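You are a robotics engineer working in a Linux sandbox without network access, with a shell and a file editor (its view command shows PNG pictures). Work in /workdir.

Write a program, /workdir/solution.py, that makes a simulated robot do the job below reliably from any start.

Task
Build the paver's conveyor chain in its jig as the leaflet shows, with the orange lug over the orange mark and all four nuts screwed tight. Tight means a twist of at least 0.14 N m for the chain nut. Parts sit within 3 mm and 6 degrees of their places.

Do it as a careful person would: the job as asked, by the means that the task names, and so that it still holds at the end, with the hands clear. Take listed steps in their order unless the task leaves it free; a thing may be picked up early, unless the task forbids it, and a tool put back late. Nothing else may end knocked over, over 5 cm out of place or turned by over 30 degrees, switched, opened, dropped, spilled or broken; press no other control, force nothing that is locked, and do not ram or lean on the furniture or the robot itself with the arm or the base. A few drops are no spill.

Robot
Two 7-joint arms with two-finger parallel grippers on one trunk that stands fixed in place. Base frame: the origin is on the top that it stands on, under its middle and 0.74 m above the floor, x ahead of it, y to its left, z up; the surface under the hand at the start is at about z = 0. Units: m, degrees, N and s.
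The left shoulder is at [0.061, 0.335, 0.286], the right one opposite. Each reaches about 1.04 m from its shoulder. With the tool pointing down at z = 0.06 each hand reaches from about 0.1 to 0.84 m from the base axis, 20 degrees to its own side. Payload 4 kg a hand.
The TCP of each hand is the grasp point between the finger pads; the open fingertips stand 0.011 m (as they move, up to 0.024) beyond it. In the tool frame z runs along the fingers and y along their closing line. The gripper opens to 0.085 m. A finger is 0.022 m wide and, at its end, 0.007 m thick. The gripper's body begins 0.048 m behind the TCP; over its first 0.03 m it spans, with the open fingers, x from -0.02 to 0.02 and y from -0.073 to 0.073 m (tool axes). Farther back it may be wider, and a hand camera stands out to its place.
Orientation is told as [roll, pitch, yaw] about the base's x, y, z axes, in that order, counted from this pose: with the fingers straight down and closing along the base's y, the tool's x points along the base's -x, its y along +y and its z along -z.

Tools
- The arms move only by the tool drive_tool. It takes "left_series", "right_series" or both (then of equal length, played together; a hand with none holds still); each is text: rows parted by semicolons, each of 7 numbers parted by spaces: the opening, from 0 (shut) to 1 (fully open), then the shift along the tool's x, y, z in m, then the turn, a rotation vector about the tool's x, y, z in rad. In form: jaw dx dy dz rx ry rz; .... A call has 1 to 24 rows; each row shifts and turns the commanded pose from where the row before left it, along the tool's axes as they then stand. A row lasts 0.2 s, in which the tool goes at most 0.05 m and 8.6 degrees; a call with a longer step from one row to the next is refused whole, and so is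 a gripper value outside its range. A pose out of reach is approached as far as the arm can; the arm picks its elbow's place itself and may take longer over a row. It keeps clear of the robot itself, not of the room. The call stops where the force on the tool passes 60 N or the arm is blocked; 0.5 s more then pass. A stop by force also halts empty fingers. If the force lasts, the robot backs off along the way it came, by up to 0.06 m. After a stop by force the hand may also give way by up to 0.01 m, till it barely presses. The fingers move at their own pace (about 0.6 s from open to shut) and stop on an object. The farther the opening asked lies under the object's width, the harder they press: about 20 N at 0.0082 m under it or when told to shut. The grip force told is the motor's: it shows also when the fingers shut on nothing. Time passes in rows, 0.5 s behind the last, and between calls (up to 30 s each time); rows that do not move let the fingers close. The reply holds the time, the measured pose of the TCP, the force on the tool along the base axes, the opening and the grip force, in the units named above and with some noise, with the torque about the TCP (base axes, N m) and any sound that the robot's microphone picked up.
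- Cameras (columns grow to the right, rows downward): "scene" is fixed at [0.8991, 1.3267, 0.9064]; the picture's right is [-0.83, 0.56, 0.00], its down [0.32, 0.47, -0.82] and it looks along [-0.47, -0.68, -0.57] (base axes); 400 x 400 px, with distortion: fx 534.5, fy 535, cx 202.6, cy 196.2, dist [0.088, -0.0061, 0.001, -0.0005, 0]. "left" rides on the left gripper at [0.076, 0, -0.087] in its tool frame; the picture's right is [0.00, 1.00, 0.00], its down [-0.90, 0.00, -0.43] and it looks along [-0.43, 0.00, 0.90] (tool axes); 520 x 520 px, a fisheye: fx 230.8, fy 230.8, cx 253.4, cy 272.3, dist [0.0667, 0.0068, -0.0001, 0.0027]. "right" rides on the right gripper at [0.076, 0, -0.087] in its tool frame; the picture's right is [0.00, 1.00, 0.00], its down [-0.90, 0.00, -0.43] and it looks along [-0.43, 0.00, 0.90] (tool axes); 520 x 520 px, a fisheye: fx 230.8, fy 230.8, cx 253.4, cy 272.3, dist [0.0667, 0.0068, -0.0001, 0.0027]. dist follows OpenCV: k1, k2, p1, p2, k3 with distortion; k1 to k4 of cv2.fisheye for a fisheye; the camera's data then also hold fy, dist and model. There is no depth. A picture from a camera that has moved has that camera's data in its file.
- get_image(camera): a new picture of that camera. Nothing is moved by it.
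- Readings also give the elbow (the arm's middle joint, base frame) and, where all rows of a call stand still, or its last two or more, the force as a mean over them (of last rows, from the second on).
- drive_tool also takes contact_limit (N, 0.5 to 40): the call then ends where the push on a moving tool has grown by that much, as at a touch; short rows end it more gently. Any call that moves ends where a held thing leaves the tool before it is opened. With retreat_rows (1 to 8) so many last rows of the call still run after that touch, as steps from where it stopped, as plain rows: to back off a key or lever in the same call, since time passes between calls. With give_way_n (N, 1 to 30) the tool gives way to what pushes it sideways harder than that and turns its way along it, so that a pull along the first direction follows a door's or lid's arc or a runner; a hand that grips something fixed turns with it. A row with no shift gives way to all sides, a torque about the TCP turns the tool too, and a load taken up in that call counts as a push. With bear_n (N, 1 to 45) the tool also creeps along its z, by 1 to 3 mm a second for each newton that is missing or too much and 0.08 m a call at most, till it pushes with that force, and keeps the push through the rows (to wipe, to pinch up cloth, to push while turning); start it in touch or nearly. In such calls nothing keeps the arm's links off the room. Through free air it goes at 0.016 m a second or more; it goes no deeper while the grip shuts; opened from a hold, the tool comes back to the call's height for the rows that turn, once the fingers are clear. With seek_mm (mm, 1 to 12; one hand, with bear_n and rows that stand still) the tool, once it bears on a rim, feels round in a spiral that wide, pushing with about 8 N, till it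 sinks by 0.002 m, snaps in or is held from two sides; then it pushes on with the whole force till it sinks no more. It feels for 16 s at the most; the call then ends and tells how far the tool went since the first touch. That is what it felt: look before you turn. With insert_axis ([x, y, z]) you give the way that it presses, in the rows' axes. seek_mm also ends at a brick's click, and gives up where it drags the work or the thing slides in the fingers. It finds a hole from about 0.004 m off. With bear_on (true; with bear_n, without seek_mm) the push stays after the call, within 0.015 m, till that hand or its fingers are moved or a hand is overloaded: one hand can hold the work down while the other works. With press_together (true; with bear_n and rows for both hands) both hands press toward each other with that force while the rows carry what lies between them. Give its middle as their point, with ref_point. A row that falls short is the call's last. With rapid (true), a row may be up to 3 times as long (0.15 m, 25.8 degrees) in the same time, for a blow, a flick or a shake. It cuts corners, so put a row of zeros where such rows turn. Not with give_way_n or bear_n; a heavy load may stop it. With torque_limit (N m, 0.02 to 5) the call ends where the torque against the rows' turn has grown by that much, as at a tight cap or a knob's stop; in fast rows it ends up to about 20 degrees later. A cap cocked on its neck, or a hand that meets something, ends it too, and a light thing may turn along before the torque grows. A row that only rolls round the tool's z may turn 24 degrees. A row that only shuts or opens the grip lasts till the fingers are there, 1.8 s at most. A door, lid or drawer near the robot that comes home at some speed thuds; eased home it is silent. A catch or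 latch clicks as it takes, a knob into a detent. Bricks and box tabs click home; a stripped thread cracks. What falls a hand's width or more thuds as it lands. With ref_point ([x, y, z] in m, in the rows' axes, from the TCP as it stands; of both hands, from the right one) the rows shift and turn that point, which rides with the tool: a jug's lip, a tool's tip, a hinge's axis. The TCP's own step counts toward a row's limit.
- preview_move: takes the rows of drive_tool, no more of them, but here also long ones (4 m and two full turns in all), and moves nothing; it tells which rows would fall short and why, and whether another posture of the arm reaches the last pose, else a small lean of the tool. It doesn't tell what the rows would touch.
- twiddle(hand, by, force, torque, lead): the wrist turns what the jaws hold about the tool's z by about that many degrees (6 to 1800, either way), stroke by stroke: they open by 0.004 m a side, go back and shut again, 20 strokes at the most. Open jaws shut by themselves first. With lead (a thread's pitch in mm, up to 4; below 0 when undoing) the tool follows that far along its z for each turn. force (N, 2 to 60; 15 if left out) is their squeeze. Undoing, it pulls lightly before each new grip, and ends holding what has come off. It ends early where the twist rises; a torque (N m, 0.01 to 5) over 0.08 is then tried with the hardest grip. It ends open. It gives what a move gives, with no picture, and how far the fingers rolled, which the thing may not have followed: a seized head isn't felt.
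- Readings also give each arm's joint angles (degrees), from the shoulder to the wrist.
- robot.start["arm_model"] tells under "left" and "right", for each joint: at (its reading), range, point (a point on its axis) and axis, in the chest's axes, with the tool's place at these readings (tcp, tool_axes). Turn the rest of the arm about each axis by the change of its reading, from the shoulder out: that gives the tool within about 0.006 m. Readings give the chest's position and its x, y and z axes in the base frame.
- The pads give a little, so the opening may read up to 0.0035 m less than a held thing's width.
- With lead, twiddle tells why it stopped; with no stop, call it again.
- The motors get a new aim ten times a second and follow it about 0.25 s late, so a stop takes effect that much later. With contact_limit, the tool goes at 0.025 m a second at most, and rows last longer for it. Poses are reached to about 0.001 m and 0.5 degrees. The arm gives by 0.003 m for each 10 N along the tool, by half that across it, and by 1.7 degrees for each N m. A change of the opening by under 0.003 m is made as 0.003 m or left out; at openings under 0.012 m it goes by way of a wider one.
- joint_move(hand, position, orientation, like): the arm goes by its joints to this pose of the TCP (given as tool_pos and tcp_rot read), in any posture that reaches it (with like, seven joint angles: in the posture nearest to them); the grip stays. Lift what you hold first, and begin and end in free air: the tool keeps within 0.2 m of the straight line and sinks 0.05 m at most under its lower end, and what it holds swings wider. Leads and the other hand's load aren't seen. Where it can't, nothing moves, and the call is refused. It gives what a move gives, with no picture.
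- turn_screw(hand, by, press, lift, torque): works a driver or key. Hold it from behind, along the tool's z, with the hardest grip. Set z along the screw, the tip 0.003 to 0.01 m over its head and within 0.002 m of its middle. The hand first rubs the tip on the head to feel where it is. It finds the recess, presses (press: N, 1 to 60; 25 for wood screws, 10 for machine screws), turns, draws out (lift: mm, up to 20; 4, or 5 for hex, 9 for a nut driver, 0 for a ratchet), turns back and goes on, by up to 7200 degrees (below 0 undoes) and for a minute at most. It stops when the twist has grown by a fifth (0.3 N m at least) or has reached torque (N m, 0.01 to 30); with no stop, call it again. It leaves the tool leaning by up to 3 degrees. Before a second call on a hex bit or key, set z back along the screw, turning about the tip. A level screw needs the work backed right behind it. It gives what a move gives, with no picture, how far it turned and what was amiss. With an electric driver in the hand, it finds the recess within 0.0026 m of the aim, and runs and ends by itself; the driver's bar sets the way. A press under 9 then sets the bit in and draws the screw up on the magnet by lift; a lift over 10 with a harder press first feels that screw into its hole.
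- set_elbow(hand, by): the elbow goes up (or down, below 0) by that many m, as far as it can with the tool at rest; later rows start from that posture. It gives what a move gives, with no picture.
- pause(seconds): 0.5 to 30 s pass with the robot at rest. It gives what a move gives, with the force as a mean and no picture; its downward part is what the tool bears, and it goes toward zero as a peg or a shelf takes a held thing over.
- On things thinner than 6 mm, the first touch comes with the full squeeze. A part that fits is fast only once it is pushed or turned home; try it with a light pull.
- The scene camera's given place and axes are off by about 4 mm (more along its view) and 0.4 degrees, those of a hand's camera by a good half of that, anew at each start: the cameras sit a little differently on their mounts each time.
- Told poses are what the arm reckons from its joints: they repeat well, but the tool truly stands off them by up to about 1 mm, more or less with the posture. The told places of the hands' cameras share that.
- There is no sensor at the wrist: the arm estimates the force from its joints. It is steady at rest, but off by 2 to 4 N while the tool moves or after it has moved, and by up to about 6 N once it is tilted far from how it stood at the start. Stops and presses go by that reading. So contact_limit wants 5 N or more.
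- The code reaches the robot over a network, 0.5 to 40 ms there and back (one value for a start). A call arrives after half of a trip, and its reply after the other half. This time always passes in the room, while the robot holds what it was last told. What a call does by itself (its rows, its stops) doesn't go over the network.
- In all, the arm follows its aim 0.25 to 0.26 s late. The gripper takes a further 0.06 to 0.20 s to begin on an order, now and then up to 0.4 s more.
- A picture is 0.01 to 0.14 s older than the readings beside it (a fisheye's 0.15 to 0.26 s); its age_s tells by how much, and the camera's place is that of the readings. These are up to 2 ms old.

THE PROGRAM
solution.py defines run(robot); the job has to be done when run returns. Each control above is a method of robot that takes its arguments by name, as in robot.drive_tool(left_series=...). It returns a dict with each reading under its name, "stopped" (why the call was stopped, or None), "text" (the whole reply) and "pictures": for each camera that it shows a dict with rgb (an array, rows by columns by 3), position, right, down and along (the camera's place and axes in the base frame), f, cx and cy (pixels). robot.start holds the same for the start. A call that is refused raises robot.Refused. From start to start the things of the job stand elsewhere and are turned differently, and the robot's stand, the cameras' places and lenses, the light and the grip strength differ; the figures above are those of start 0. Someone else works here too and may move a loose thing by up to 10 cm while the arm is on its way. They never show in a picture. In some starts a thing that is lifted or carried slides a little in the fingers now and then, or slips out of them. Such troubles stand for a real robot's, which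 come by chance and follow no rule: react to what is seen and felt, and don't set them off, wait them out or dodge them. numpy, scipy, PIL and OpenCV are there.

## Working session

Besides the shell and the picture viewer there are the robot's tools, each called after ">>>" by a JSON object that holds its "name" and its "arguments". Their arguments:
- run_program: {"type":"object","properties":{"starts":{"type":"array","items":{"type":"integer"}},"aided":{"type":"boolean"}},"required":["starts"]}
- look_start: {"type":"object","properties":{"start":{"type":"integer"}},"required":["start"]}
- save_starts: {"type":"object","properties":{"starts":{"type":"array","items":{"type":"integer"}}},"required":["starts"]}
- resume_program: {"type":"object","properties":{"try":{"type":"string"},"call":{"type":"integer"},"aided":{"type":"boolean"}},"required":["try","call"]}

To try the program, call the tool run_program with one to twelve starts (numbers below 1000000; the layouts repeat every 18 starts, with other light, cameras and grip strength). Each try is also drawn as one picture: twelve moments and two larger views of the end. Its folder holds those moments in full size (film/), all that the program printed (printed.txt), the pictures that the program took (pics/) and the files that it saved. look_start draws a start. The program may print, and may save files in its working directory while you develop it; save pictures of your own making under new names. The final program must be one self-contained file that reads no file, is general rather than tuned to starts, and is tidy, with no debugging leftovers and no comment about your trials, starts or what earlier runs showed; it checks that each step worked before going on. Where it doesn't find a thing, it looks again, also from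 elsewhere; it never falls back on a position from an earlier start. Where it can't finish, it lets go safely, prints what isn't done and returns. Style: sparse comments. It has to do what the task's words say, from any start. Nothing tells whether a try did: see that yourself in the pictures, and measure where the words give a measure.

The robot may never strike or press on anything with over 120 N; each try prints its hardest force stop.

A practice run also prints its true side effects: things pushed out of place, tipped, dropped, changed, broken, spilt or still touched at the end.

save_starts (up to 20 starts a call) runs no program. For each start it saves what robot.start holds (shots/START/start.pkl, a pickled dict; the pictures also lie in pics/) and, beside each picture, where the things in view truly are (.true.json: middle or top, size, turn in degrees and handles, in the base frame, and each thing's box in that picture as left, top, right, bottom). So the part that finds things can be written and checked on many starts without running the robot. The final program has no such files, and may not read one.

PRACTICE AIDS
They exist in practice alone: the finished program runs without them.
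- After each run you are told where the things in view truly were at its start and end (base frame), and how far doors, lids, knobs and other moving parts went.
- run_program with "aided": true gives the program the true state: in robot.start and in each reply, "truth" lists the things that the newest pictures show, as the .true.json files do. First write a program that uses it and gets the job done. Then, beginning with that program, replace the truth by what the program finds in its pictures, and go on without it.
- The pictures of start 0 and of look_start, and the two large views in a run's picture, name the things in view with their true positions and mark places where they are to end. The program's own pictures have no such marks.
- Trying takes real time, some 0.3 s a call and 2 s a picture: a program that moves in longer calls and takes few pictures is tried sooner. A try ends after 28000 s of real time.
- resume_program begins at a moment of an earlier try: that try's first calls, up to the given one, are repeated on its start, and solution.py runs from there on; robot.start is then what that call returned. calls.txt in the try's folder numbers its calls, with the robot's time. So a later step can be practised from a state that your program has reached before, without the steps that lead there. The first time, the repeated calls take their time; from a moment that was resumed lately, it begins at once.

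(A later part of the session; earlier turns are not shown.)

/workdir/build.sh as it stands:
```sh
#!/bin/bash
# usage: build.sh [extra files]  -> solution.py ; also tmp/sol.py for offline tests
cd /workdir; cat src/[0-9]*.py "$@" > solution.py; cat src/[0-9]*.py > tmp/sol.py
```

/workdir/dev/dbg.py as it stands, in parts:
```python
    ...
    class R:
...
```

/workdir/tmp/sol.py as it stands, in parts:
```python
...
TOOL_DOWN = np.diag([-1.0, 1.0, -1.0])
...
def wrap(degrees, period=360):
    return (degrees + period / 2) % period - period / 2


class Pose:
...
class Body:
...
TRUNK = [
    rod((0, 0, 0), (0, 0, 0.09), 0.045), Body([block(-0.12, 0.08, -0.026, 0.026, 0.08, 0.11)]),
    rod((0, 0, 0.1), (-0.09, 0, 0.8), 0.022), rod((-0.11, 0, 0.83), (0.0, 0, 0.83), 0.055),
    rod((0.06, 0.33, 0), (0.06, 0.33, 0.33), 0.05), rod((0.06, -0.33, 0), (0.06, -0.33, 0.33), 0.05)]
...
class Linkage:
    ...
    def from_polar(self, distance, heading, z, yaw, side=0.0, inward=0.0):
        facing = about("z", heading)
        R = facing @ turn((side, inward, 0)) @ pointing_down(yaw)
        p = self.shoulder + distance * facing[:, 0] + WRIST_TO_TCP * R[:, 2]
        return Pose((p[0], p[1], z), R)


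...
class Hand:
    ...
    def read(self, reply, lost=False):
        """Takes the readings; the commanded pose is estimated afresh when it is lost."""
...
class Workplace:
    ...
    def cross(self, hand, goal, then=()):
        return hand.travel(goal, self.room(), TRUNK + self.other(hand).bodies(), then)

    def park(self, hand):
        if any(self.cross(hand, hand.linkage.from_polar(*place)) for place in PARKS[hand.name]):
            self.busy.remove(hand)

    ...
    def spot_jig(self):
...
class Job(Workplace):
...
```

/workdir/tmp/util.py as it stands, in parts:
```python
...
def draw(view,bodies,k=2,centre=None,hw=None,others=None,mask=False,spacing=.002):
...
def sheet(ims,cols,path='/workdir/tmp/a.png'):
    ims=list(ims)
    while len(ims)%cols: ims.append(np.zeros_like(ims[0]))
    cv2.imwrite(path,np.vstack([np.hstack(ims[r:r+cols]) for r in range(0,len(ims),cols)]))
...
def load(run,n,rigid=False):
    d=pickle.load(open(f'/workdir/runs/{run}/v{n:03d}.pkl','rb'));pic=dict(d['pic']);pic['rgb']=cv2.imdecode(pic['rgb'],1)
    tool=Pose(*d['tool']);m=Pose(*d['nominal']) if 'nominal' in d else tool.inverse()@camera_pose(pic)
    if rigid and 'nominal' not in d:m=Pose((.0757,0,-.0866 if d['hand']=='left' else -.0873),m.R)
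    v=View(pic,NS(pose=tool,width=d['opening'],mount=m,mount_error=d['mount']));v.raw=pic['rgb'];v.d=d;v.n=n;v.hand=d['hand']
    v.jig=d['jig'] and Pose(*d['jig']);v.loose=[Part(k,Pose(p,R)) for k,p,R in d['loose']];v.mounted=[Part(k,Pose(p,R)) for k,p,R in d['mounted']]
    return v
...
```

```bash
cd /workdir; grep "preview\|NO WAY\|HUNT" runs/021_start92/dbg.txt | sed 's/row [0-9, ]*//g; s/short by.*degrees//; s/  */ /g' | cut -c1-150 | uniq -c | awk '$1>3 || /HUNT/' | tail -42; awk '$1>=1983 && $1<=2012' runs/021_start92/dbg.txt | grep -v "preview" | cut -c1-170
```

```text
      1  667.3 HUNT inner bar [231.3 286.8 117.5]
      1  700.0 HUNT inner bar [238.2 287.4 117.1]
      1  753.6 HUNT inner bar [185. 240.3 117.3]
      1  832.7 HUNT inner bar [188. 142.5 116.4]
      1  867.6 HUNT inner bar [185.04 171.3 4.74]
      1  907.0 HUNT inner bar [210.72 192.8 0. ]
      1  941.8 HUNT inner bar [247.12 202.16 -0. ]
      1  979.3 HUNT inner bar [236.92 219.5 -0. ]
      1 1018.2 HUNT inner bar [207.45 190.03 0. ]
      1 1058.2 HUNT inner bar [247.02 202.06 -0. ]
      1 1096.0 HUNT inner bar [253.97 243.86 0. ]
      1 1134.1 HUNT inner bar [226.18 208.67 -0. ]
      1 1172.7 HUNT inner bar [265.3 220.83 -0. ]
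      1 1203.0 HUNT inner bar [271.71 261.37 -0. ]
      1 1235.9 HUNT inner bar [240.06 222.17 -0. ]
      1 1279.0 HUNT inner bar [214.56 196.45 -0. ]
      1 1315.9 HUNT inner bar [254.92 210.24 -0. ]
      1 1355.3 HUNT inner bar [260.25 249.95 0. ]
      1 1395.1 HUNT inner bar [286.79 268.75 0. ]
      1 1425.6 HUNT inner bar [323.58 278.6 -0. ]
      1 1460.0 HUNT inner bar [345.53 307.91 0. ]
      1 1490.9 HUNT inner bar [354.82 345.74 -0. ]
      1 1545.7 HUNT outer bar [ 89.9 148.3 116.3]
      1 1609.5 HUNT lug bar [ 19. 126.3 114.6]
      1 1724.8 HUNT nut [321.7 219.3 115.6]
      1 1783.7 HUNT nut [321.3 220.4 116.7]
      1 1836.7 HUNT nut [273.5 188.8 115.5]
      1 1888.1 HUNT nut [410.8 116.3 31.6]
      1 1983.8 HUNT nut [577. 286.2 116.2]
      1 2009.6 HUNT nut [577. 286.2 116.2]
      4 2009.6 preview left hand would fall short: (: joint 6, 7 at its end (1 is at the shoulder); ; another posture of th
      5 2118.6 preview left hand would fall short: (: joint 6, 7 at its end (1 is at the shoulder); ; another posture of the
      4 2118.6 preview left hand would fall short: (: joint 6, 7 at its end (1 is at the shoulder); ; another posture of the ar
      4 2118.6 preview left hand would fall short: (: joint 6, 7 at its end (1 is at the shoulder); ; another posture of the ar
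      6 2118.6 preview left hand would fall short: (: joint 6, 7 at its end (1 is at the shoulder); ; another posture of the ar
      4 2204.7 preview left hand would fall short: (: joint 6, 7 at its end (1 is at the shoulder); ; another posture of the
      4 2204.7 preview left hand would fall short: (: joint 6, 7 at its end (1 is at the shoulder); ; another posture of the ar
      4 2204.7 preview left hand would fall short: (: joint 6, 7 at its end (1 is at the shoulder); ; another posture of the
      7 2204.7 preview left hand would fall short: (: joint 6, 7 at its end (1 is at the shoulder); ; another posture of the
      4 2204.7 preview left hand would fall short: (: joint 6, 7 at its end (1 is at the shoulder); ; another posture of the
      4 2204.7 preview left hand would fall short: (: joint 6, 7 at its end (1 is at the shoulder); ; another posture of the
      9 2204.7 preview left hand would fall short: (: joint 6, 7 at its end (1 is at the shoulder); ; another posture of the
1983.8     jaws 0.033 w 32.8 0.1 F [-0.7 -0.3  0.6]
1983.8  HUNT nut [577.  286.2 116.2]
1988.5   look 222 left [577.1 284.9 150.1] w 85.3 call 1256
1994.7   look 223 left [576.8 286.2 150.3] w 85.3 call 1261
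1994.7     NO WAY left [0.58 0.29 0.15] [ 0.52 -4.84  0.15 70.    0.   -0.  ]
2009.6     drive 97 z 170.0 miss [ -83.88 -250.69    0.3 ] [ -7.43 -28.36   1.55] F [-0.1 -0.8 -1.1] w 85.3 STOP it fell short
2009.6   TROUBLE in travel : the left arm was stopped on its way: it fell short
2009.6  HUNT nut [577.  286.2 116.2]
2009.6     NO WAY left [0.58 0.29 0.15] [ 0.52 -4.84  0.15 70.    0.   -0.  ]
2009.6     NO WAY left [0.54 0.32 0.17] [ 0.48 -0.99  0.17 70.    0.   -0.  ]
2009.6     NO WAY left [0.51 0.36 0.2 ] [ 0.45  3.48  0.2  70.    0.   -0.  ]
2009.6     NO WAY left [0.46 0.4  0.22] [ 0.41  9.79  0.22 70.    0.   -0.  ]
```

```bash
cd /workdir/tmp; python - <<'E'
from util import *
ims=[]
for n in (80,81,82,89,90,91):
    v=load('021_start90',n);ims.append(draw(v,[Body([s for s in b.solids],b.pose) for b in TRUNK[:2]],k=2.2,centre=(.04,0,.04),hw=100,spacing=.004))
sheet(ims,3)
E
```

```text
(no output)
```

View /workdir/tmp/a.png

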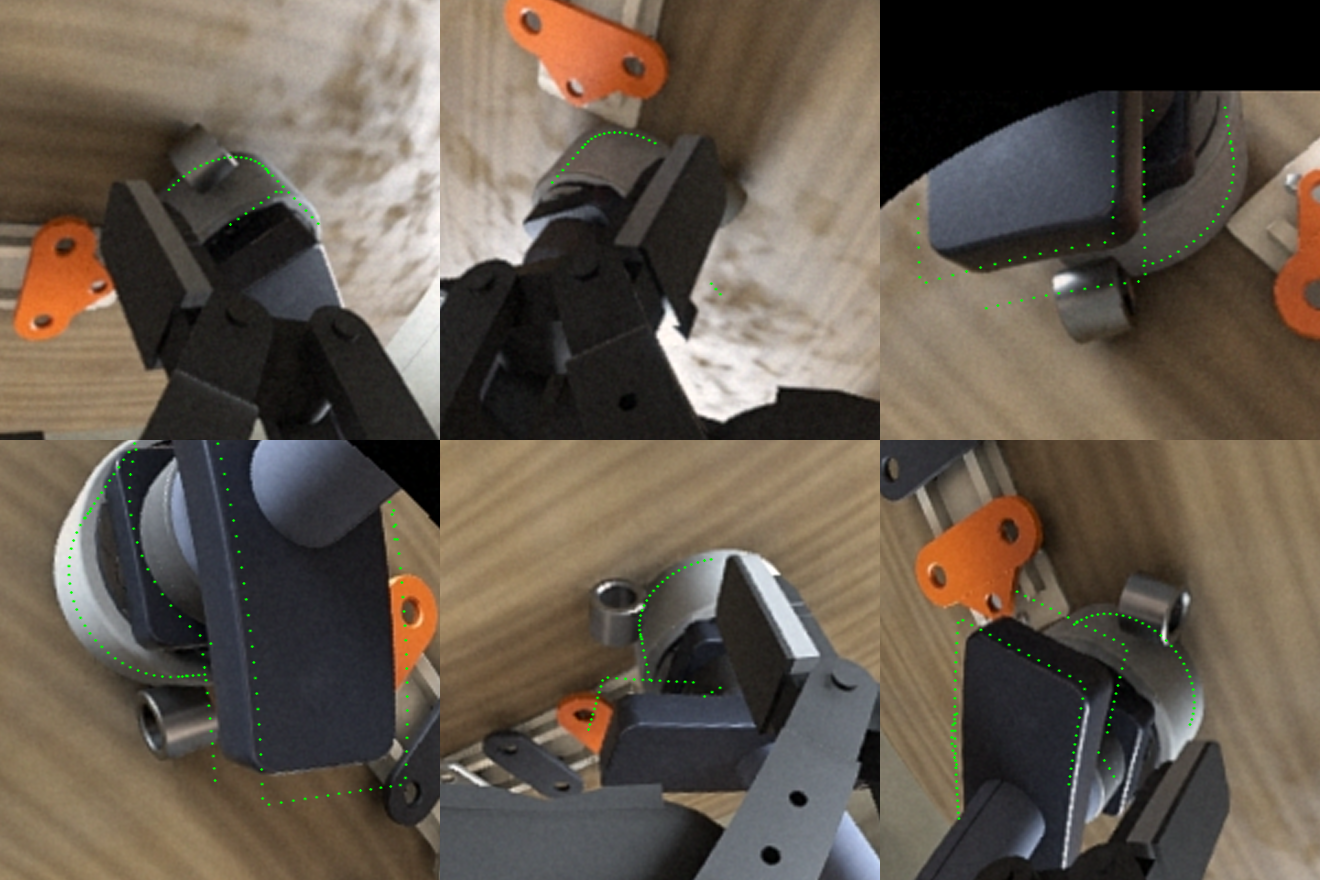

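```bash
cd /workdir/tmp; python - <<'E'
from util import *
for n in range(213,240):
    try:d=pickle.load(open(f'/workdir/runs/021_start92/v{n:03d}.pkl','rb'))
    except FileNotFoundError:break
    print(n,d['hand'],d['q'],d['tool'][0],round(180-Pose(*d['tool']).tilt))
st=pickle.load(open('/workdir/shots/2/start.pkl','rb'));print(st['arm_model']['left']['range'],st['arm_model']['right']['range'])
E
cd ..; awk '$1>=1935 && $1<=1995' runs/021_start92/dbg.txt | grep -v " fit " | cut -c1-230 | uniq | head -30; awk '$1>=1940 && $1<=1995' <(awk '{print $2,$0}' runs/021_start92/calls.txt) | grep -v preview | cut -d' ' -f2- | tr '\n' ';'
```

```text
213 left [ 38.6  24.7  10.3 106.9  -5.5  48.9 115.6] [0.41 0.12 0.15] 0
214 left [ 58.3  27.7  38.4 107.7 -21.5  51.8  21.4] [0.41 0.12 0.15] 0
215 left [ 47.7  25.3  22.6 107.5 -12.1  49.4 -97.8] [0.41 0.12 0.15] 0
216 left [  1.7  12.5   4.5 137.8  -2.1  29.6  13.4] [0.31 0.34 0.11] 0
217 left [ -1.5  30.4   0.9 143.4  -5.    6.1  15.8] [0.31 0.34 0.03] 0
218 left [ 27.4  13.1  -6.4 136.1   2.7  30.8  -5.8] [0.27 0.19 0.12] 0
219 left [ 24.1  31.7 -21.5 107.5  27.9  49.1  53.2] [0.41 0.11 0.11] 10
220 left [  -3.2   40.3  -13.8   87.2 -168.7  -53.8  165.6] [0.58 0.29 0.11] 0
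221 left [ -10.    50.6  -25.5   90.4 -151.7  -45.5  132.2] [0.58 0.29 0.03] 0
222 left [  -9.3   39.1  -23.8   84.3 -163.4  -60.    56.8] [0.58 0.28 0.15] 0
223 left [  -7.3   38.6  -20.4   84.1 -165.5  -60.1  168.6] [0.58 0.29 0.15] 0
224 left [  -0.7   37.1   -9.3   84.6 -173.4  -58.8  174.7] [0.58 0.29 0.15] 0
225 left [  -9.4   39.1  -24.5   84.3 -162.3  -60.3   56.1] [0.58 0.29 0.15] 0
226 right [ 43.8  58.  -19.6  43.8  16.9  80.3 102.7] [0.48 0.18 0.15] 0
227 right [50.1 56.8  0.3 43.6 -0.4 79.9  0.5] [0.48 0.18 0.15] 0
228 right [  57.3   57.3   22.1   44.4  -18.8   81.1 -101.8] [0.48 0.18 0.15] 0
229 left [  -6.2   41.3  -20.1   86.5 -162.2  -55.1  139.9] [0.58 0.29 0.12] 1
230 left [  -8.7   50.2  -24.4   89.7 -151.8  -46.2  131.1] [0.58 0.29 0.03] 1
231 left [  23.7   12.9  -24.4  137.8 -170.2  -30.9  168.8] [0.23 0.16 0.12] 0
232 left [  -8.3   18.4  -47.5  136.2 -155.7  -33.7  166.5] [0.27 0.2  0.12] 0
233 left [  12.2   14.2  -31.9  127.1 -168.7  -41.4   57.3] [0.28 0.15 0.15] 0
234 left [   2.1   16.8  -45.1  126.9 -162.   -42.5  159.7] [0.28 0.15 0.15] 0
235 right [ 63.7  37.6  -2.5  83.    1.7  59.5 108.6] [0.28 0.15 0.15] 0
236 right [ 80.   38.8  25.5  83.7 -18.1  61.5  14.4] [0.28 0.15 0.15] 0
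237 right [ 80.5  39.   26.3  83.7 -18.6  61.7 -95.2] [0.28 0.15 0.15] 0
238 left [  -6.1   42.4  -16.    83.8 -167.2  -55.8  166.7] [0.59 0.3  0.11] 0
239 left [ -15.3   53.7  -32.8   87.6 -145.   -49.4  149.8] [0.59 0.3  0.03] 0
[[-175.0, 175.0], [-126.0, 126.0], [-175.0, 175.0], [2.0, 145.0], [-175.0, 175.0], [-117.0, 117.0], [-175.0, 175.0]] [[-175.0, 175.0], [-126.0, 126.0], [-175.0, 175.0], [2.0, 145.0], [-175.0, 175.0], [-117.0, 117.0], [-175.0, 175.0]]
1935.3     drive 2 z 113.4 miss [-0.1   0.1  -0.08] [0. 0. 0.] F [-0.9 -0.3 -0.7] w 33.2 
1935.3 STEP 19 nut -1.5 0.06 call 1225
1935.3  plan left [416.79 129.45   9.5 ] tilt 90 cost 7.8 pitch 80 pinch 1  STAGING
1941.5   look 219 left [408.3 111.8 114.2] w 36.4 call 1229
1946.2     drive 6 z 29.5 miss [0.15 0.05 0.35] [-0.14 -0.04 -0.11] F [-0.3 -1.2  0.1] w 36.4 
1947.3     jaws 0 w 20.4 29.6 F [-2.4 -0.4  5.3]
1948.6     drive 3 z 122.2 miss [-0.18  0.44 -0.14] [-0.02 -0.08  0.01] F [-0.5 -1.3 -0.1] w 19.6 
1963.6     drive 6 z 30.1 miss [-0.13  0.53  1.63] [ 0.06 -0.31 -0.17] F [ 0.5 -1.5  2. ] w 19.6 
1964.5     jaws 0.036 w 36.4 0.1 F [ 1.5 -0.9 -0.7]
1965.8     drive 3 z 111.1 miss [-0.02 -0.03  0.14] [ 0.   -0.19  0.35] F [ 0.5 -2.  -1.4] w 36.4 
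1965.8  PUT DOWN nut [576.56 285.44   0.  ]
1965.8  plan left [576.56 285.44   0.  ] tilt 0 cost 0.9 pitch 0 pinch 0  
1972.0   look 220 left [576.3 285.1 113.8] w 33.2 call 1243
1973.3     drive 3 z 113.5 miss [0.37 0.42 0.65] [ 0.26 -0.12  0.01] F [-1.  -0.9 -0.2] w 33.2 
1977.6     drive 5 z 26.3 miss [0.07 0.32 0.58] [ 0.35 -0.08 -0.19] F [-0.3 -1.   0.9] w 33.2 
1978.8     jaws 0 w 19.2 29.6 F [-0.3 -0.9  1. ]
1979.5   look 221 left [576.8 285.5  26.8] w 19.2 call 1248
1979.5    taken [-2.23  0.52 -0.48] [ 0.2  -0.2   1.01]
1982.7     jaws 0 w 0.0 21.8 F [-0.6 -0.5  0.7]
1982.7   FORCED DROP nut [577.  286.2 116.2]
1982.7     drive 3 z 116.8 miss [ 0.35  0.88 -0.64] [ 0.26  0.02 -0.06] F [-0.6 -0.5  0.7] w 0.0 STOP dropped
1982.7   TROUBLE in fetch : lifting the nut was stopped (dropped)
1983.8     jaws 0.033 w 32.8 0.1 F [-0.7 -0.3  0.6]
1983.8  HUNT nut [577.  286.2 116.2]
1988.5   look 222 left [577.1 284.9 150.1] w 85.3 call 1256
1994.7   look 223 left [576.8 286.2 150.3] w 85.3 call 1261
1994.7     preview left hand would fall short: row 7, 8, 9, 10, 11, 12, 13, 14 (row 7: joint 7 at its end (1 is at the shoulder); short by 0.0 m and 6.0 degrees; another
1994.7     preview left hand would fall short: row 9, 10, 11, 12, 13, 14, 15 (row 9: joint 6, 7 at its end (1 is at the shoulder); short by 0.011 m and 6.0 degrees; anot
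1994.7     preview left hand would fall short: row 6, 7, 8, 9, 10, 11, 12, 13, 14, 15 (row 6: joint 7 at its end (1 is at the shoulder); short by 0.016 m and 8.0 degrees
1994.7     preview left hand would fall short: row 9, 10, 11, 12, 13, 14 (row 9: joint 6, 7 at its end (1 is at the shoulder); short by 0.009 m and 4.0 degrees; another 
1227 1940.8 s drive_tool;1228 1941.5 s drive_tool;1229 1941.5 s get_image;1230 1946.2 s drive_tool;1231 1947.3 s drive_tool;1232 1948.6 s drive_tool;1234 1954.0 s drive_tool;1235 1958.9 s set_elbow;1236 1963.6 s drive_tool;1237 1964.5 s drive_tool;1238 1965.8 s drive_tool;1240 1969.5 s drive_tool;1241 1971.2 s set_elbow;1242 1972.0 s drive_tool;1243 1972.0 s get_image;1244 1973.3 s drive_tool;1245 1977.6 s drive_tool;1246 1978.8 s drive_tool;1247 1979.5 s drive_tool;1248 1979.6 s get_image;1249 1981.6 s drive_tool;1250 1982.7 s drive_tool;1251 1983.8 s drive_tool;1253 1986.7 s drive_tool;1254 1987.8 s set_elbow;1255 1988.5 s drive_tool;1256 1988.6 s get_image;1258 1992.1 s drive_tool;1259 1994.0 s set_elbow;1260 1994.7 s drive_tool;1261 1994.8 s get_image;
```

```bash
cd /workdir/tmp; python - <<'E'
from util import *
import glob
for r in sorted(glob.glob('/workdir/runs/01[4-9]_*')+glob.glob('/workdir/runs/02*')):
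    out=[];mx=0
    for f in sorted(glob.glob(r+'/v*.pkl')):
        d=pickle.load(open(f,'rb'));q=d.get('q')
        if q is None or np.ndim(q)==0:continue
        if abs(q[4])>90 or abs(q[2])>90:out.append((f[-7:-4],d['hand'][0],int(q[2]),int(q[4]),int(q[5]),round(180-Pose(*d['tool']).tilt)))
    if out:print(r[-11:],len(out),out[:4])
E
cat /workdir/resume.sh
```

```text
021_start90 5 [('095', 'l', -146, -16, 46, 0), ('096', 'l', -165, -6, 44, 0), ('097', 'l', -150, -14, 46, 0), ('098', 'l', -150, -13, 46, 0)]
021_start92 17 [('220', 'l', -13, -168, -53, 0), ('221', 'l', -25, -151, -45, 0), ('222', 'l', -23, -163, -60, 0), ('223', 'l', -20, -165, -60, 0)]
#!/bin/bash
# usage: resume.sh run step [until] [extra]
cd /workdir; python - "$@" <<'P'
import sys,pickle
S=pickle.load(open(f'runs/{sys.argv[1]}/states.pkl','rb'))[int(sys.argv[2])];S['until']=int(sys.argv[3]) if len(sys.argv)>3 else 99
open('tmp/resume.py','w').write(f'_RESUME={pickle.dumps(S)!r}\n');print('call',S['call'])
P
./build.sh dev/dbg.py tmp/resume.py $4
```

```bash
cd /workdir/tmp; python - <<'E'
from util import *
for n in range(89,104):
    d=pickle.load(open(f'/workdir/runs/021_start90/v{n:03d}.pkl','rb'))
    print(n,d['hand'],d['q'],d['tool'][0],d['call'])
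E
cd ..; awk '$1>=588 && $1<=648' runs/021_start90/dbg.txt | grep -v " fit " | sed 's/row [0-9, ]*//g; s/short by.*degrees//; s/  */ /g' | cut -c1-130 | uniq -c | head -40; for r in runs/020_* runs/021_*; do echo -n "$(grep -c 'preview' $r/dbg.txt)/$(grep 'drive' $r/dbg.txt | grep -c 'fell short') "; done
```

```text
89 left [ 69.9  30.3 -18.9  99.2  12.1  52.1  98.7] [ 0.12 -0.12  0.15] 433
90 left [90.  28.9 10.3 99.7 -6.  51.9  5.5] [ 0.12 -0.12  0.15] 437
91 left [  88.7   28.8    8.7   99.7   -5.3   51.9 -105.1] [ 0.12 -0.12  0.15] 442
92 left [  94.1   18.5    6.3  117.3   -3.    44.2 -107. ] [ 0.06 -0.02  0.15] 446
93 left [ 72.4  20.4 -21.4 116.3  10.5  45.  -12.3] [ 0.06 -0.03  0.15] 450
94 left [ 62.7   3.3 -52.2 122.4   3.1  55.7 107.4] [-0.05  0.09  0.22] 466
95 left [ -68.6  -21.2 -146.1  116.7  -16.1   46.3   19.4] [ 0.07 -0.02  0.15] 473
96 left [ -83.7  -19.  -165.9  117.    -6.4   44.7 -100.2] [ 0.07 -0.02  0.15] 478
97 left [ -71.9  -20.8 -150.4  116.4  -14.    46.5  -42. ] [ 0.07 -0.02  0.15] 482
98 left [ -71.8  -20.7 -150.5  116.5  -13.8   46.2   68.1] [ 0.07 -0.02  0.15] 486
99 left [ -77.5  -19.9 -157.8  116.5  -10.3   45.6  164.7] [ 0.07 -0.02  0.15] 490
100 right [ 64.2  55.9 -15.3  69.7 -11.6  88.4 -22.6] [0.09 0.12 0.12] 507
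101 right [  96.6   26.6   11.3  103.8   -6.6   50.2 -103.4] [0.07 0.1  0.15] 511
102 right [ 76.7  28.  -16.8 103.    9.9  50.5  -8.9] [0.07 0.1  0.15] 515
103 right [ 79.8  27.4 -12.4 103.1   7.5  50.3 103. ] [0.07 0.1  0.15] 520
      1  588.5 look 91 left [ 116. -116.7 150.1] w 85.1 call 442
      1  588.5 stray roller [ 117.16 -115.91 -0.39] [89, 90, 91] (array([ 65.25, -23.76, 15.93]), 'tilt 90', 'score 1.09')
      1  588.5 TROUBLE in choose : the roller can't be taken as it seems to lie
      1  588.5 HUNT roller [ 65.25 -23.76 15.93]
      1  598.5 drive 3 z 150.0 miss [-1.45 -0.14 0.4 ] [-0.32 -0.01 0.15] F [-0.4 0.2 -1. ] w 85.1 
      1  599.2 look 92 left [ 64.2 -24.4 149.9] w 85.1 call 446
      1  603.7 look 93 left [ 64.8 -25.7 150.1] w 85.1 call 450
      1  603.7 preview left hand would fall short: (: the arm would meet the robot's body; short by 0.0 m and 8.0 degr
      1  603.7 NO WAY left [ 0.07 -0.02 0.15] [ 0.35 -89.15 0.15 70. 0. -0. ]
      1  603.7 preview left hand would fall short: (: the arm would meet the robot's body; ; no clear posture reaches the l
      1  603.7 NO WAY left [0.03 0.01 0.17] [ 0.32 -95.38 0.17 70. 0. -0. ]
      1  603.7 preview left hand would fall short: (: the arm would meet the robot's body; ; no clear 
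      1  603.7 NO WAY left [-0.01 0.05 0.2 ] [ 0.29 -102.98 0.2 70. 0. -0. ]
      1  603.7 preview left hand would fall short: (: the arm would meet the robot's body; ; another posture of the arm
      2  603.7 preview left hand would fall short: (: the arm would meet the robot's body; ; another posture of the arm 
      1  614.0 drive 55 z 220.0 miss [276.15 544.98 73.1 ] [ -0.04 -0.23 -111.29] F [-0.6 1.6 -0.8] w 85.1 STOP it fell short
      1  614.0 TROUBLE in travel : the left arm was stopped on its way: it fell short
      1  614.0 HUNT roller [ 65.25 -23.76 15.93]
      1  614.0 preview left hand would fall short: (: the arm would meet the robot's body; ; no clear posture reaches the last p
      1  614.0 NO WAY left [ 0.07 -0.02 0.15] [ 0.35 -89.15 0.15 70. 0. -0. ]
      1  614.0 preview left hand would fall short: (: the arm would meet the robot's body; ; no clear posture reaches the last p
      1  614.0 NO WAY left [0.03 0.01 0.17] [ 0.32 -95.38 0.17 70. 0. -0. ]
      1  614.0 preview left hand would fall short: (: the arm would meet the robot's body; ; no clear posture reaches the last po
      1  614.0 NO WAY left [-0.01 0.05 0.2 ] [ 0.29 -102.98 0.2 70. 0. -0. ]
      1  623.1 look 94 left [-46.5 87.5 219.5] w 85.1 call 466
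      1  640.8 look 95 left [ 66.8 -22.7 149.9] w 85.1 call 473
      1  647.4 look 96 left [ 65.8 -23.2 149.8] w 85.1 call 478
      1  647.4 stray roller [ 65.25 -23.76 15.93] [94, 95, 96] (array([ 65.68, -23.75, 15.93]), 'tilt 90', 'score 0.88')
      1  647.4 stray lug bar [ 65.25 -23.76 15.93] [94, 95, 96] (array([ 45.72, 100.07, 13. ]), 'tilt 0', 'score 0.96')
0/0 131/0 13/0 0/0 0/0 0/0 0/0 0/0 1/1 0/0 0/0 0/0 0/0 14/0 176/3 0/0 959/7 0/6 0/0 18/1 0/0 0/0 0/7 0/0 
```

```bash
cd /workdir; cat > dev/flip.py <<'E'

def run(robot):
    j=Job(robot);j.spot_jig();np.set_printoptions(precision=2,suppress=True,linewidth=200)
    def Q(r,h):return np.array(r[h.name+'_joint angles'])
    def jm(h,like):
        rot=Rotation.from_matrix(h.pose.R@TOOL_DOWN).as_euler('xyz',degrees=True)
        try:r=robot.joint_move(hand=h.name,position=list(h.pose.p),orientation=list(rot),like=list(map(float,like)))
        except robot.Refused as e:print('  refused',str(e)[:200]);return None
        h.read(r,lost=True);print('  ->',Q(r,h),r['time_s'],r['stopped'],[l for l in r['text'].split('\n') if not l.startswith(('left_','right_','chest','time_s'))]);return Q(r,h)
    j.park(j.hands[0]);h=j.hands[1]
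    for place in [(0.36,70,0.3,90),(0.28,50,0.2,90),(0.3,50,0.3,90,0,-.6),(0.3,50,0.3,250,0,-.8)]:
        print(place,j.cross(h,h.linkage.from_polar(*place)))
        q=Q(robot.pause(seconds=.5),h);print(' at',q)
        f=q*(1,1,1,1,1,-1,1);f[4]=np.clip(wrap(q[4]+180),-170,170);f[6]=wrap(q[6]+180)
        g=jm(h,f)
        if g is not None:jm(h,q)
        f=q*(1,-1,1,1,1,1,1);f[0]=np.clip(wrap(q[0]+180),-170,170);f[2]=np.clip(wrap(q[2]+180),-170,170)
        g=jm(h,f)
        if g is not None:jm(h,q)
E
./build.sh dev/flip.py
```

```text
(no output)
```

>>> {"name": "run_program", "arguments": {"starts": [0], "aided": true}}

```text
start 0: the program ran to its end; ended at 67 s after 25 calls; force stops 0; side effects: none; picture: runs/022_start0/film.png
truly, at the start (base frame, m): pin link middle [0.56, 0.402, 0.032], turned 119.0 degrees; pin link middle [0.615, 0.535, 0.032], turned -86.0 degrees; bushed link middle [0.369, 0.089, 0.019], turned 22.0 degrees; inner side bar middle [0.251, 0.291, 0.016], turned -42.0 degrees; bushed link middle [0.27, 0.552, 0.019], turned 42.0 degrees; inner side bar middle [0.184, 0.241, 0.016], turned -45.0 degrees; bushed link middle [0.332, 0.413, 0.019], turned 152.0 degrees; inner side bar middle [0.138, 0.195, 0.016], turned -45.0 degrees; chain roller middle [0.001, 0.213, 0.013], turned 45.0 degrees; chain roller middle [0.129, 0.001, 0.013], turned 19.0 degrees; chain roller middle [0.298, 0.021, 0.013], turned -134.0 degrees; chain roller middle [0.2, -0.187, 0.013], turned 131.0 degrees; chain roller middle [0.201, -0.078, 0.013], turned -173.0 degrees; chain roller middle [0.175, 0.037, 0.013], turned -49.0 degrees; outer side bar middle [0.091, 0.148, 0.016], turned -45.0 degrees; slat lug bar middle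 [0.037, 0.093, 0.016], turned -45.0 degrees
truly, at the end (base frame, m): pin link middle [0.56, 0.402, 0.032], turned 119.0 degrees; pin link middle [0.615, 0.535, 0.032], turned -86.0 degrees; bushed link middle [0.369, 0.089, 0.019], turned 22.0 degrees; inner side bar middle [0.251, 0.291, 0.016], turned -42.0 degrees; bushed link middle [0.27, 0.552, 0.019], turned 42.0 degrees; inner side bar middle [0.184, 0.241, 0.016], turned -45.0 degrees; bushed link middle [0.332, 0.413, 0.019], turned 152.0 degrees; inner side bar middle [0.138, 0.195, 0.016], turned -45.0 degrees; chain roller middle [0.001, 0.213, 0.013], turned 45.0 degrees; chain roller middle [0.129, 0.001, 0.013], turned 19.0 degrees; chain roller middle [0.298, 0.021, 0.013], turned -134.0 degrees; chain roller middle [0.2, -0.187, 0.013], turned 131.0 degrees; chain roller middle [0.201, -0.078, 0.013], turned -173.0 degrees; chain roller middle [0.175, 0.037, 0.013], turned -49.0 degrees; outer side bar middle [0.091, 0.148, 0.016], turned -45.0 degrees; slat lug bar middle [0.037, 0.093, 0.016], turned -45.0 degrees
(0.36, 70, 0.3, 90) True
 at [-43.7   8.2  31.   99.9  -4.6  73.1  95.9]
  refused it found no way there; nothing moved
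  refused it found no way there; nothing moved
(0.28, 50, 0.2, 90) True
 at [-31.4   4.3  20.3 124.3  -2.   51.7  92.7]
  refused it found no way there; nothing moved
  refused it found no way there; nothing moved
(0.3, 50, 0.3, 90, 0, -0.6) True
 at [-31.    3.   20.1 115.9  -2.4  27.   92.4]
  -> [-24.8   2.8  26.8 116.1 176.  -27.1 -85.7] 31.6 None []
  -> [-32.9   2.9  18.3 115.6  -2.2  27.5  92.7] 41.5 None []
  refused it found no way there; nothing moved
(0.3, 50, 0.3, 250, 0, -0.8) True
 at [-21.    6.6  32.6 121.3 -36.    8.7 -35. ]
  -> [-21.1   6.7  32.4 121.3 143.6  -8.7 145.2] 56.9 None []
  -> [-20.7   6.7  32.7 121.3 -34.6   8.5 -36.6] 66.6 None []
  refused it found no way there; nothing moved
```

```bash
cd /workdir && ls src dev tmp bak runs | head -120 && wc -l src/*.py && cat build.sh
```

```text
bak:
src_v1
src_v2
src_v3
src_v4
src_v5
src_v6
src_v7

dev:
base0.py
dbg.py
e1.py
e2.py
e3.py
e4.py
e5.py
flip.py
kin0.py
stress.py
t_seek.py
x1.py
x2.py

runs:
002_start0
003_start0
004_start0
005_start0
006_start3
007_start1
007_start13
007_start4
008_start0
008_start10
008_start11
008_start12
008_start16
008_start17
008_start3
008_start5
008_start6
008_start7
008_start8
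008_start9
009_start1
009_start4
010_start1
010_start4
010_start5
011_start1
012_start18
012_start20
012_start21
012_start24
012_start25
012_start26
012_start27
012_start28
012_start29
012_start32
013_start25
014_start36
014_start37
014_start38
014_start39
014_start40
014_start41
014_start42
014_start43
014_start44
015_start38
016_start45
016_start46
016_start47
016_start48
016_start49
016_start50
017_start51
018_start52
018_start53
018_start54
018_start55
018_start56
018_start57
018_start58
018_start59
018_start60
018_start61
018_start62
018_start63
019_start64
019_start65
019_start66
019_start67
019_start68
019_start69
019_start70
019_start71
019_start72
019_start73
019_start74
019_start75
020_start76
020_start77
020_start78
020_start79
020_start80
020_start81
020_start82
020_start83
020_start84
020_start85
020_start86
020_start87
021_start88
021_start89
021_start90
021_start91
021_start92
  181 src/10_geom.py
   45 src/15_parts.py
  288 src/20_vision.py
  249 src/25_find.py
  163 src/27_stray.py
  260 src/30_arm.py
  163 src/40_plan.py
  601 src/50_job.py
 1950 total
#!/bin/bash
# usage: build.sh [extra files]  -> solution.py ; also tmp/sol.py for offline tests
cd /workdir; cat src/[0-9]*.py "$@" > solution.py; cat src/[0-9]*.py > tmp/sol.py
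```

```bash
cd /workdir && cat src/30_arm.py
```

```text
# ---------------------------------------------------------------- the robot

FULL_OPENING = 0.085
WRIST_TO_TCP = 0.3095
UPPER_ARM, FOREARM = 0.4208, 0.3144
CLEAR_HEIGHT = 0.09
ABOVE_PARTS = Body([block(-1.5, 1.5, -1.5, 1.5, -1, CLEAR_HEIGHT - 0.02)])
HAND_BALLS = [
    (0, 0, -0.088, 0.038), (0, 0, -0.13, 0.04), (0, 0, -0.18, 0.04), (0, 0, -0.24, 0.042),
    (0, 0, -0.31, 0.05), (0.082, 0, -0.102, 0.022), (0.05, 0, -0.125, 0.018),
    (0.065, 0.02, -0.17, 0.028), (0.065, -0.02, -0.17, 0.028), (-0.055, 0, -0.115, 0.026)]
TRUNK = [
    rod((0, 0, 0), (0, 0, 0.09), 0.045), Body([block(-0.12, 0.08, -0.026, 0.026, 0.08, 0.11)]),
    rod((0, 0, 0.1), (-0.09, 0, 0.8), 0.022), rod((-0.11, 0, 0.83), (0.0, 0, 0.83), 0.055),
    rod((0.06, 0.33, 0), (0.06, 0.33, 0.33), 0.05), rod((0.06, -0.33, 0), (0.06, -0.33, 0.33), 0.05)]


def fingertip(opening):
    """How far the fingertips stand beyond the TCP."""
    return np.sqrt(0.057 ** 2 - (opening / 2 - 0.005) ** 2) - 0.0325


@functools.cache
def hand_balls(opening):
    tip, half = fingertip(opening), opening / 2
    finger = [(x, half + 0.0035, tip - 0.0035, 0.0035) for x in (-0.008, 0, 0.008)]
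    finger += [(x, half + 0.005, tip - depth, 0.005) for x in (-0.006, 0.006) for depth in (0.012, 0.022)]
    finger += [(0, half + 0.01, tip - 0.036, 0.011), (0, half + 0.016, tip - 0.058, 0.017),
               (0, 0.04 + 0.16 * opening, -0.075, 0.02)]
    return np.array(finger + [(x, -y, z, r) for x, y, z, r in finger] + HAND_BALLS)


class Linkage:
    """How an arm stands, elbow up, for a pose of the tool or a stack of them."""

    def __init__(self, start, name):
        model = start["arm_model"][name]
        points = Pose(start["chest position"], np.array(start["chest axes"]).T)(model["point"])
        self.shoulder = np.append(points[0, :2], points[1, 2])
        self.sense = np.sign(model["axis"][0][2])

    def distance(self, points):
        return norm((points - self.shoulder)[..., :2])

    def joints(self, pose):
        wrist = pose.p - WRIST_TO_TCP * pose.R[..., 2]
        span = norm(wrist - self.shoulder)[..., None]
        along = (wrist - self.shoulder) / span
        upward = UP - along * along[..., 2:]
        foot = (span ** 2 + UPPER_ARM ** 2 - FOREARM ** 2) / (2 * span)
        rise = np.sqrt(np.maximum(UPPER_ARM ** 2 - foot ** 2, 0)) / norm(upward)[..., None]
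        return self.shoulder + foot * along + rise * upward, wrist

    def spare(self, pose):
        """About how far the wrist is from where a joint reaches its limit."""
        elbow, wrist = self.joints(pose)
        span, out = norm(wrist - self.shoulder), self.distance(wrist)
        bend = ((wrist - elbow) * pose.R[..., 2]).sum(-1) / FOREARM
        return np.min([span - 0.25, 0.725 - span, out - 0.15, 0.3 * (bend + 0.39)], axis=0)

    def balls(self, pose):
        elbow, wrist = self.joints(pose)
        upper = [self.shoulder + t * (elbow - self.shoulder) for t in (0.5, 0.75, 1)]
        return sized(np.stack(upper + [elbow + t * (wrist - elbow) for t in (0.2, 0.4, 0.6, 0.8)], -2), 0.048)

    def polar(self, pose):
        """Wrist distance and heading, TCP height, and the tool's yaw and lean from that heading."""
        _, y, z = np.moveaxis(pose.R, -1, 0)
        out = (pose.p - WRIST_TO_TCP * z - self.shoulder)[..., :2]
        outward = out / norm(out)[..., None]
        leftward = outward[..., ::-1] * (-1, 1)
        heading = np.degrees(np.arctan2(out[..., 1], out[..., 0]))
        closing = y + y[..., 2:] / np.maximum(1 - z[..., 2:], 1e-9) * (z - UP)
        yaw = np.degrees(np.arctan2(-closing[..., 0], closing[..., 1])) - heading
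        lean = z[..., :2] / np.sinc(np.arccos(np.clip(-z[..., 2:], -1, 1)) / np.pi)
        return np.stack([norm(out), heading, pose.p[..., 2], yaw % 360,
                         (lean * leftward).sum(-1), -(lean * outward).sum(-1)], -1)

    def from_polar(self, distance, heading, z, yaw, side=0.0, inward=0.0):
        facing = about("z", heading)
        R = facing @ turn((side, inward, 0)) @ pointing_down(yaw)
        p = self.shoulder + distance * facing[:, 0] + WRIST_TO_TCP * R[:, 2]
        return Pose((p[0], p[1], z), R)


def subdivide(pose_at, start):
    """Poses along pose_at(0..1) that lie no more than a row apart."""
    count = 1
    while True:
        poses = [start] + [pose_at(k / count) for k in range(1, count + 1)]
        worst = max(max(norm(b.p - a.p) / 0.047, norm((a.R - b.R).ravel()) / 0.202)
                    for a, b in zip(poses, poses[1:]))
        if worst <= 1:
            return poses[1:]
        count = max(count + 1, int(count * worst))


def straight(start, goal):
    spin = turn_vector(start.R.T @ goal.R)
    return subdivide(lambda t: Pose(start.p + t * (goal.p - start.p), start.R @ turn(t * spin)), start)


def detours(start, goal):
    """Ways between two polar poses as a length and a list of keys, the shorter and lower ones first."""
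    def length(keys):
        return norm(np.diff(keys, axis=0) * (1, 0.008, 3, 0.006, 0.3, 0.3)).sum()

    chance = np.random.default_rng(0)
    ways = [[start, goal]]
    for ceiling in np.linspace(-0.1, 0.8, 2000).clip(0.13, 0.5):
        a, b = start.copy(), goal.copy()
        for key in (a, b):
            key[2] = max(key[2], chance.uniform(0, ceiling - 0.1))
        vias = [a + t * (b - a) for t in np.sort(chance.uniform(-0.3, 1.3, chance.integers(3)).clip(0, 1))]
        for via in vias:
            free = [chance.triangular(0.2, 0.22, 0.62), via[1] + chance.normal(0, 15),
                    chance.uniform(0.12, ceiling), chance.uniform(40, 320), 0, 0]
            via[:] = np.where(chance.random(6) < 0.55, free, via)
        ways.append([start, a, *vias, b, goal])
    return sorted({round(length(keys), 3): keys for keys in ways[::-1]}.items())


class Hand:
    def __init__(self, robot, name):
        self.robot, self.name = robot, name
        self.linkage = Linkage(robot.start, name)
        self.opening = FULL_OPENING
        self.load = np.zeros((0, 4))
        self.shunned, self.trail = [], []
        self.read(robot.start, lost=True)
        self.mount, self.mount_error = self.pose.inverse() @ camera_pose(robot.start["pictures"][name]), np.zeros(6)

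    def read(self, reply, lost=False):
        """Takes the readings; the commanded pose is estimated afresh when it is lost."""
        def value(key):
            return np.array(reply[f"{self.name}_{key}"], float)
        R = Rotation.from_euler("xyz", value("tcp_rot"), degrees=True).as_matrix() @ TOOL_DOWN
        self.pose = Pose(value("tool_pos"), R)
        self.width, self.elbow, self.roll = float(value("grip_width")), value("elbow"), value("joint angles")[6]
        if lost:
            self.aim, self.agreed = self.pose, 1

    def rows(self, poses):
        rows = []
        for a, b in zip([self.aim] + poses, poses):
            step = [self.opening / FULL_OPENING, *a.local(b.p), *turn_vector(a.R.T @ b.R)]
            rows.append(" ".join(f"{value:.6f}" for value in step))
        return {f"{self.name}_series": "; ".join(rows)}

    def drive(self, poses, **options):
        """Runs through the poses; returns why it was stopped, if it was."""
        for first in range(0, len(poses), 24):
            batch = poses[first:first + 24]
            reply = self.robot.drive_tool(**self.rows(batch), **options)
            self.read(reply)
            miss = self.pose.p - batch[-1].p
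            twist = turn_vector(batch[-1].R.T @ self.pose.R)
            if reply["stopped"] or norm(miss) > 0.006 or norm(twist) > 0.04:
                self.read(reply, lost=True)
                return reply["stopped"] or "it fell short"
            self.aim = batch[-1]
        self.agreed = min(self.agreed + 1, 12)
        self.aim = Pose(self.aim.p + miss / self.agreed, self.aim.R @ turn(twist / self.agreed))
        return None

    def lower(self, goal, rims=(), limit=12):
        """Goes over the goal and down to it by feel, slowly at the end and at the rims' heights above it."""
        top = max(self.aim.p[2] - goal.p[2], 1e-4)
        poses = straight(self.aim, goal.shifted(top * UP))
        if len(poses) > 1 or norm(poses[0].p - self.aim.p) > 0.01:
            why, poses = self.drive(poses), []
            if why:
                return why
        while top > 0:
            ahead = max([rim for rim in rims if rim - 0.004 < top] + [0])
            top = max(top - np.clip(top - ahead - 0.003, 0.0017, 0.04), 0)
            poses.append(goal.shifted(top * UP))
        return self.drive(poses, contact_limit=limit)

    def hover(self, pose):
        """The pose straight above in which the hand and its load clear the tops of the parts."""
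        return pose.shifted(max(CLEAR_HEIGHT - lowest(self.shape(pose)), 0) * UP)

    def rise(self, **options):
        goal = self.hover(self.aim)
        if goal.p[2] < self.aim.p[2] + 0.012:
            return None
        loosened = self.aim.shifted(0.01 * UP)
        return self.drive([loosened] + straight(loosened, goal), **options)

    def jaws(self, opening):
        self.opening = min(opening, FULL_OPENING)
        self.read(self.robot.drive_tool(**self.rows([self.aim])))

    def twiddle(self, sense, torque):
        """Turns a nut down (sense 1) or up (-1); returns how many turns it made and why it stopped."""
        reply = self.robot.twiddle(hand=self.name, by=1800 * sense, torque=torque, lead=1000 * LEAD * sense)
        self.read(reply, lost=True)
        self.opening = self.width
        return abs(reply["fingers rolled"]) / 360, reply["stopped"]

    def shape(self, pose):
        return carried(pose, np.vstack([hand_balls(self.opening), self.load]))

    def bodies(self):
        wrist = self.linkage.joints(self.pose)[1]
        return [rod(self.linkage.shoulder, self.elbow, 0.055), rod(self.elbow, wrist, 0.05),
                rod(wrist - 0.05 * self.pose.R[:, 2], self.pose((0, 0, 0.02)), 0.075)]

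    def routes(self, goal, room, robot):
        """Clear ways round the shoulder to the goal, as keys and as poses; the last ones back out first."""
        def margins(poses):
            return np.concatenate([gaps(self.shape(poses), room + robot), gaps(self.linkage.balls(poses), room),
                                   self.linkage.spare(poses)[:, None] + 0.012], -1).min(0)

        def follow(keys, route):
            if (margins(stack([self.linkage.from_polar(*key) for key in keys])) <= need).any():
                return None
            for one, two in zip(keys, keys[1:]):
                if norm(two - one) > 1e-6:
                    route = route + subdivide(lambda t: self.linkage.from_polar(*(one + t * (two - one))), route[-1])
            return route if (margins(stack(route)) > need).all() else None

        start = self.linkage.polar(self.aim)
        by_joint = 180 + self.linkage.sense * self.roll
        start[3] = by_joint + wrap(start[3] - by_joint)
        need = np.minimum(margins(stack([self.aim, goal])) - 0.002, 0.012)
        retreat = [key + (0, 0, max(start[2] + 0.02 - key[2], 0), 0, 0, 0) for key in self.trail[-2::-1]]
        for lead in [start], [start, *retreat]:
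            back, least = follow(lead, [self.aim]), 0
            for length, keys in detours(lead[-1], self.linkage.polar(goal)) if back else ():
                route = length >= least and follow(keys, back)
                if route:
                    least = 1.05 * length
                    yield keys, route[1:] or [goal]
            need = np.minimum(need, 0.006)

    def travel(self, goal, room, robot, then=()):
        """Goes to the goal if there is a way there, and on from there through the further poses."""
        room = [*room, ABOVE_PARTS]
        body = np.vstack([self.shape(goal), self.linkage.balls(goal)])
        if self.linkage.spare(goal) < -0.005 or clearance(body, room) < 0:
            return False
        for keys, route in self.routes(goal, room, robot):
            every = -(-len(route) // (24 - len(then)))
            verdict = self.robot.preview_move(**self.rows([*route[::-every][::-1], *then]))["text"]
            if "no clear posture" in verdict:
                break
            if "fall short" not in verdict:
                if abs(keys[-1][1] - keys[0][1]) > 15:
                    self.trail = keys
                why = self.drive(route)
                if why:
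                    raise Trouble(f"the {self.name} arm was stopped on its way: {why}")
                if self.linkage.joints(self.pose)[0][2] - self.elbow[2] > 0.012:
                    self.read(self.robot.set_elbow(hand=self.name, by=0.3))
                return True
        return False
```

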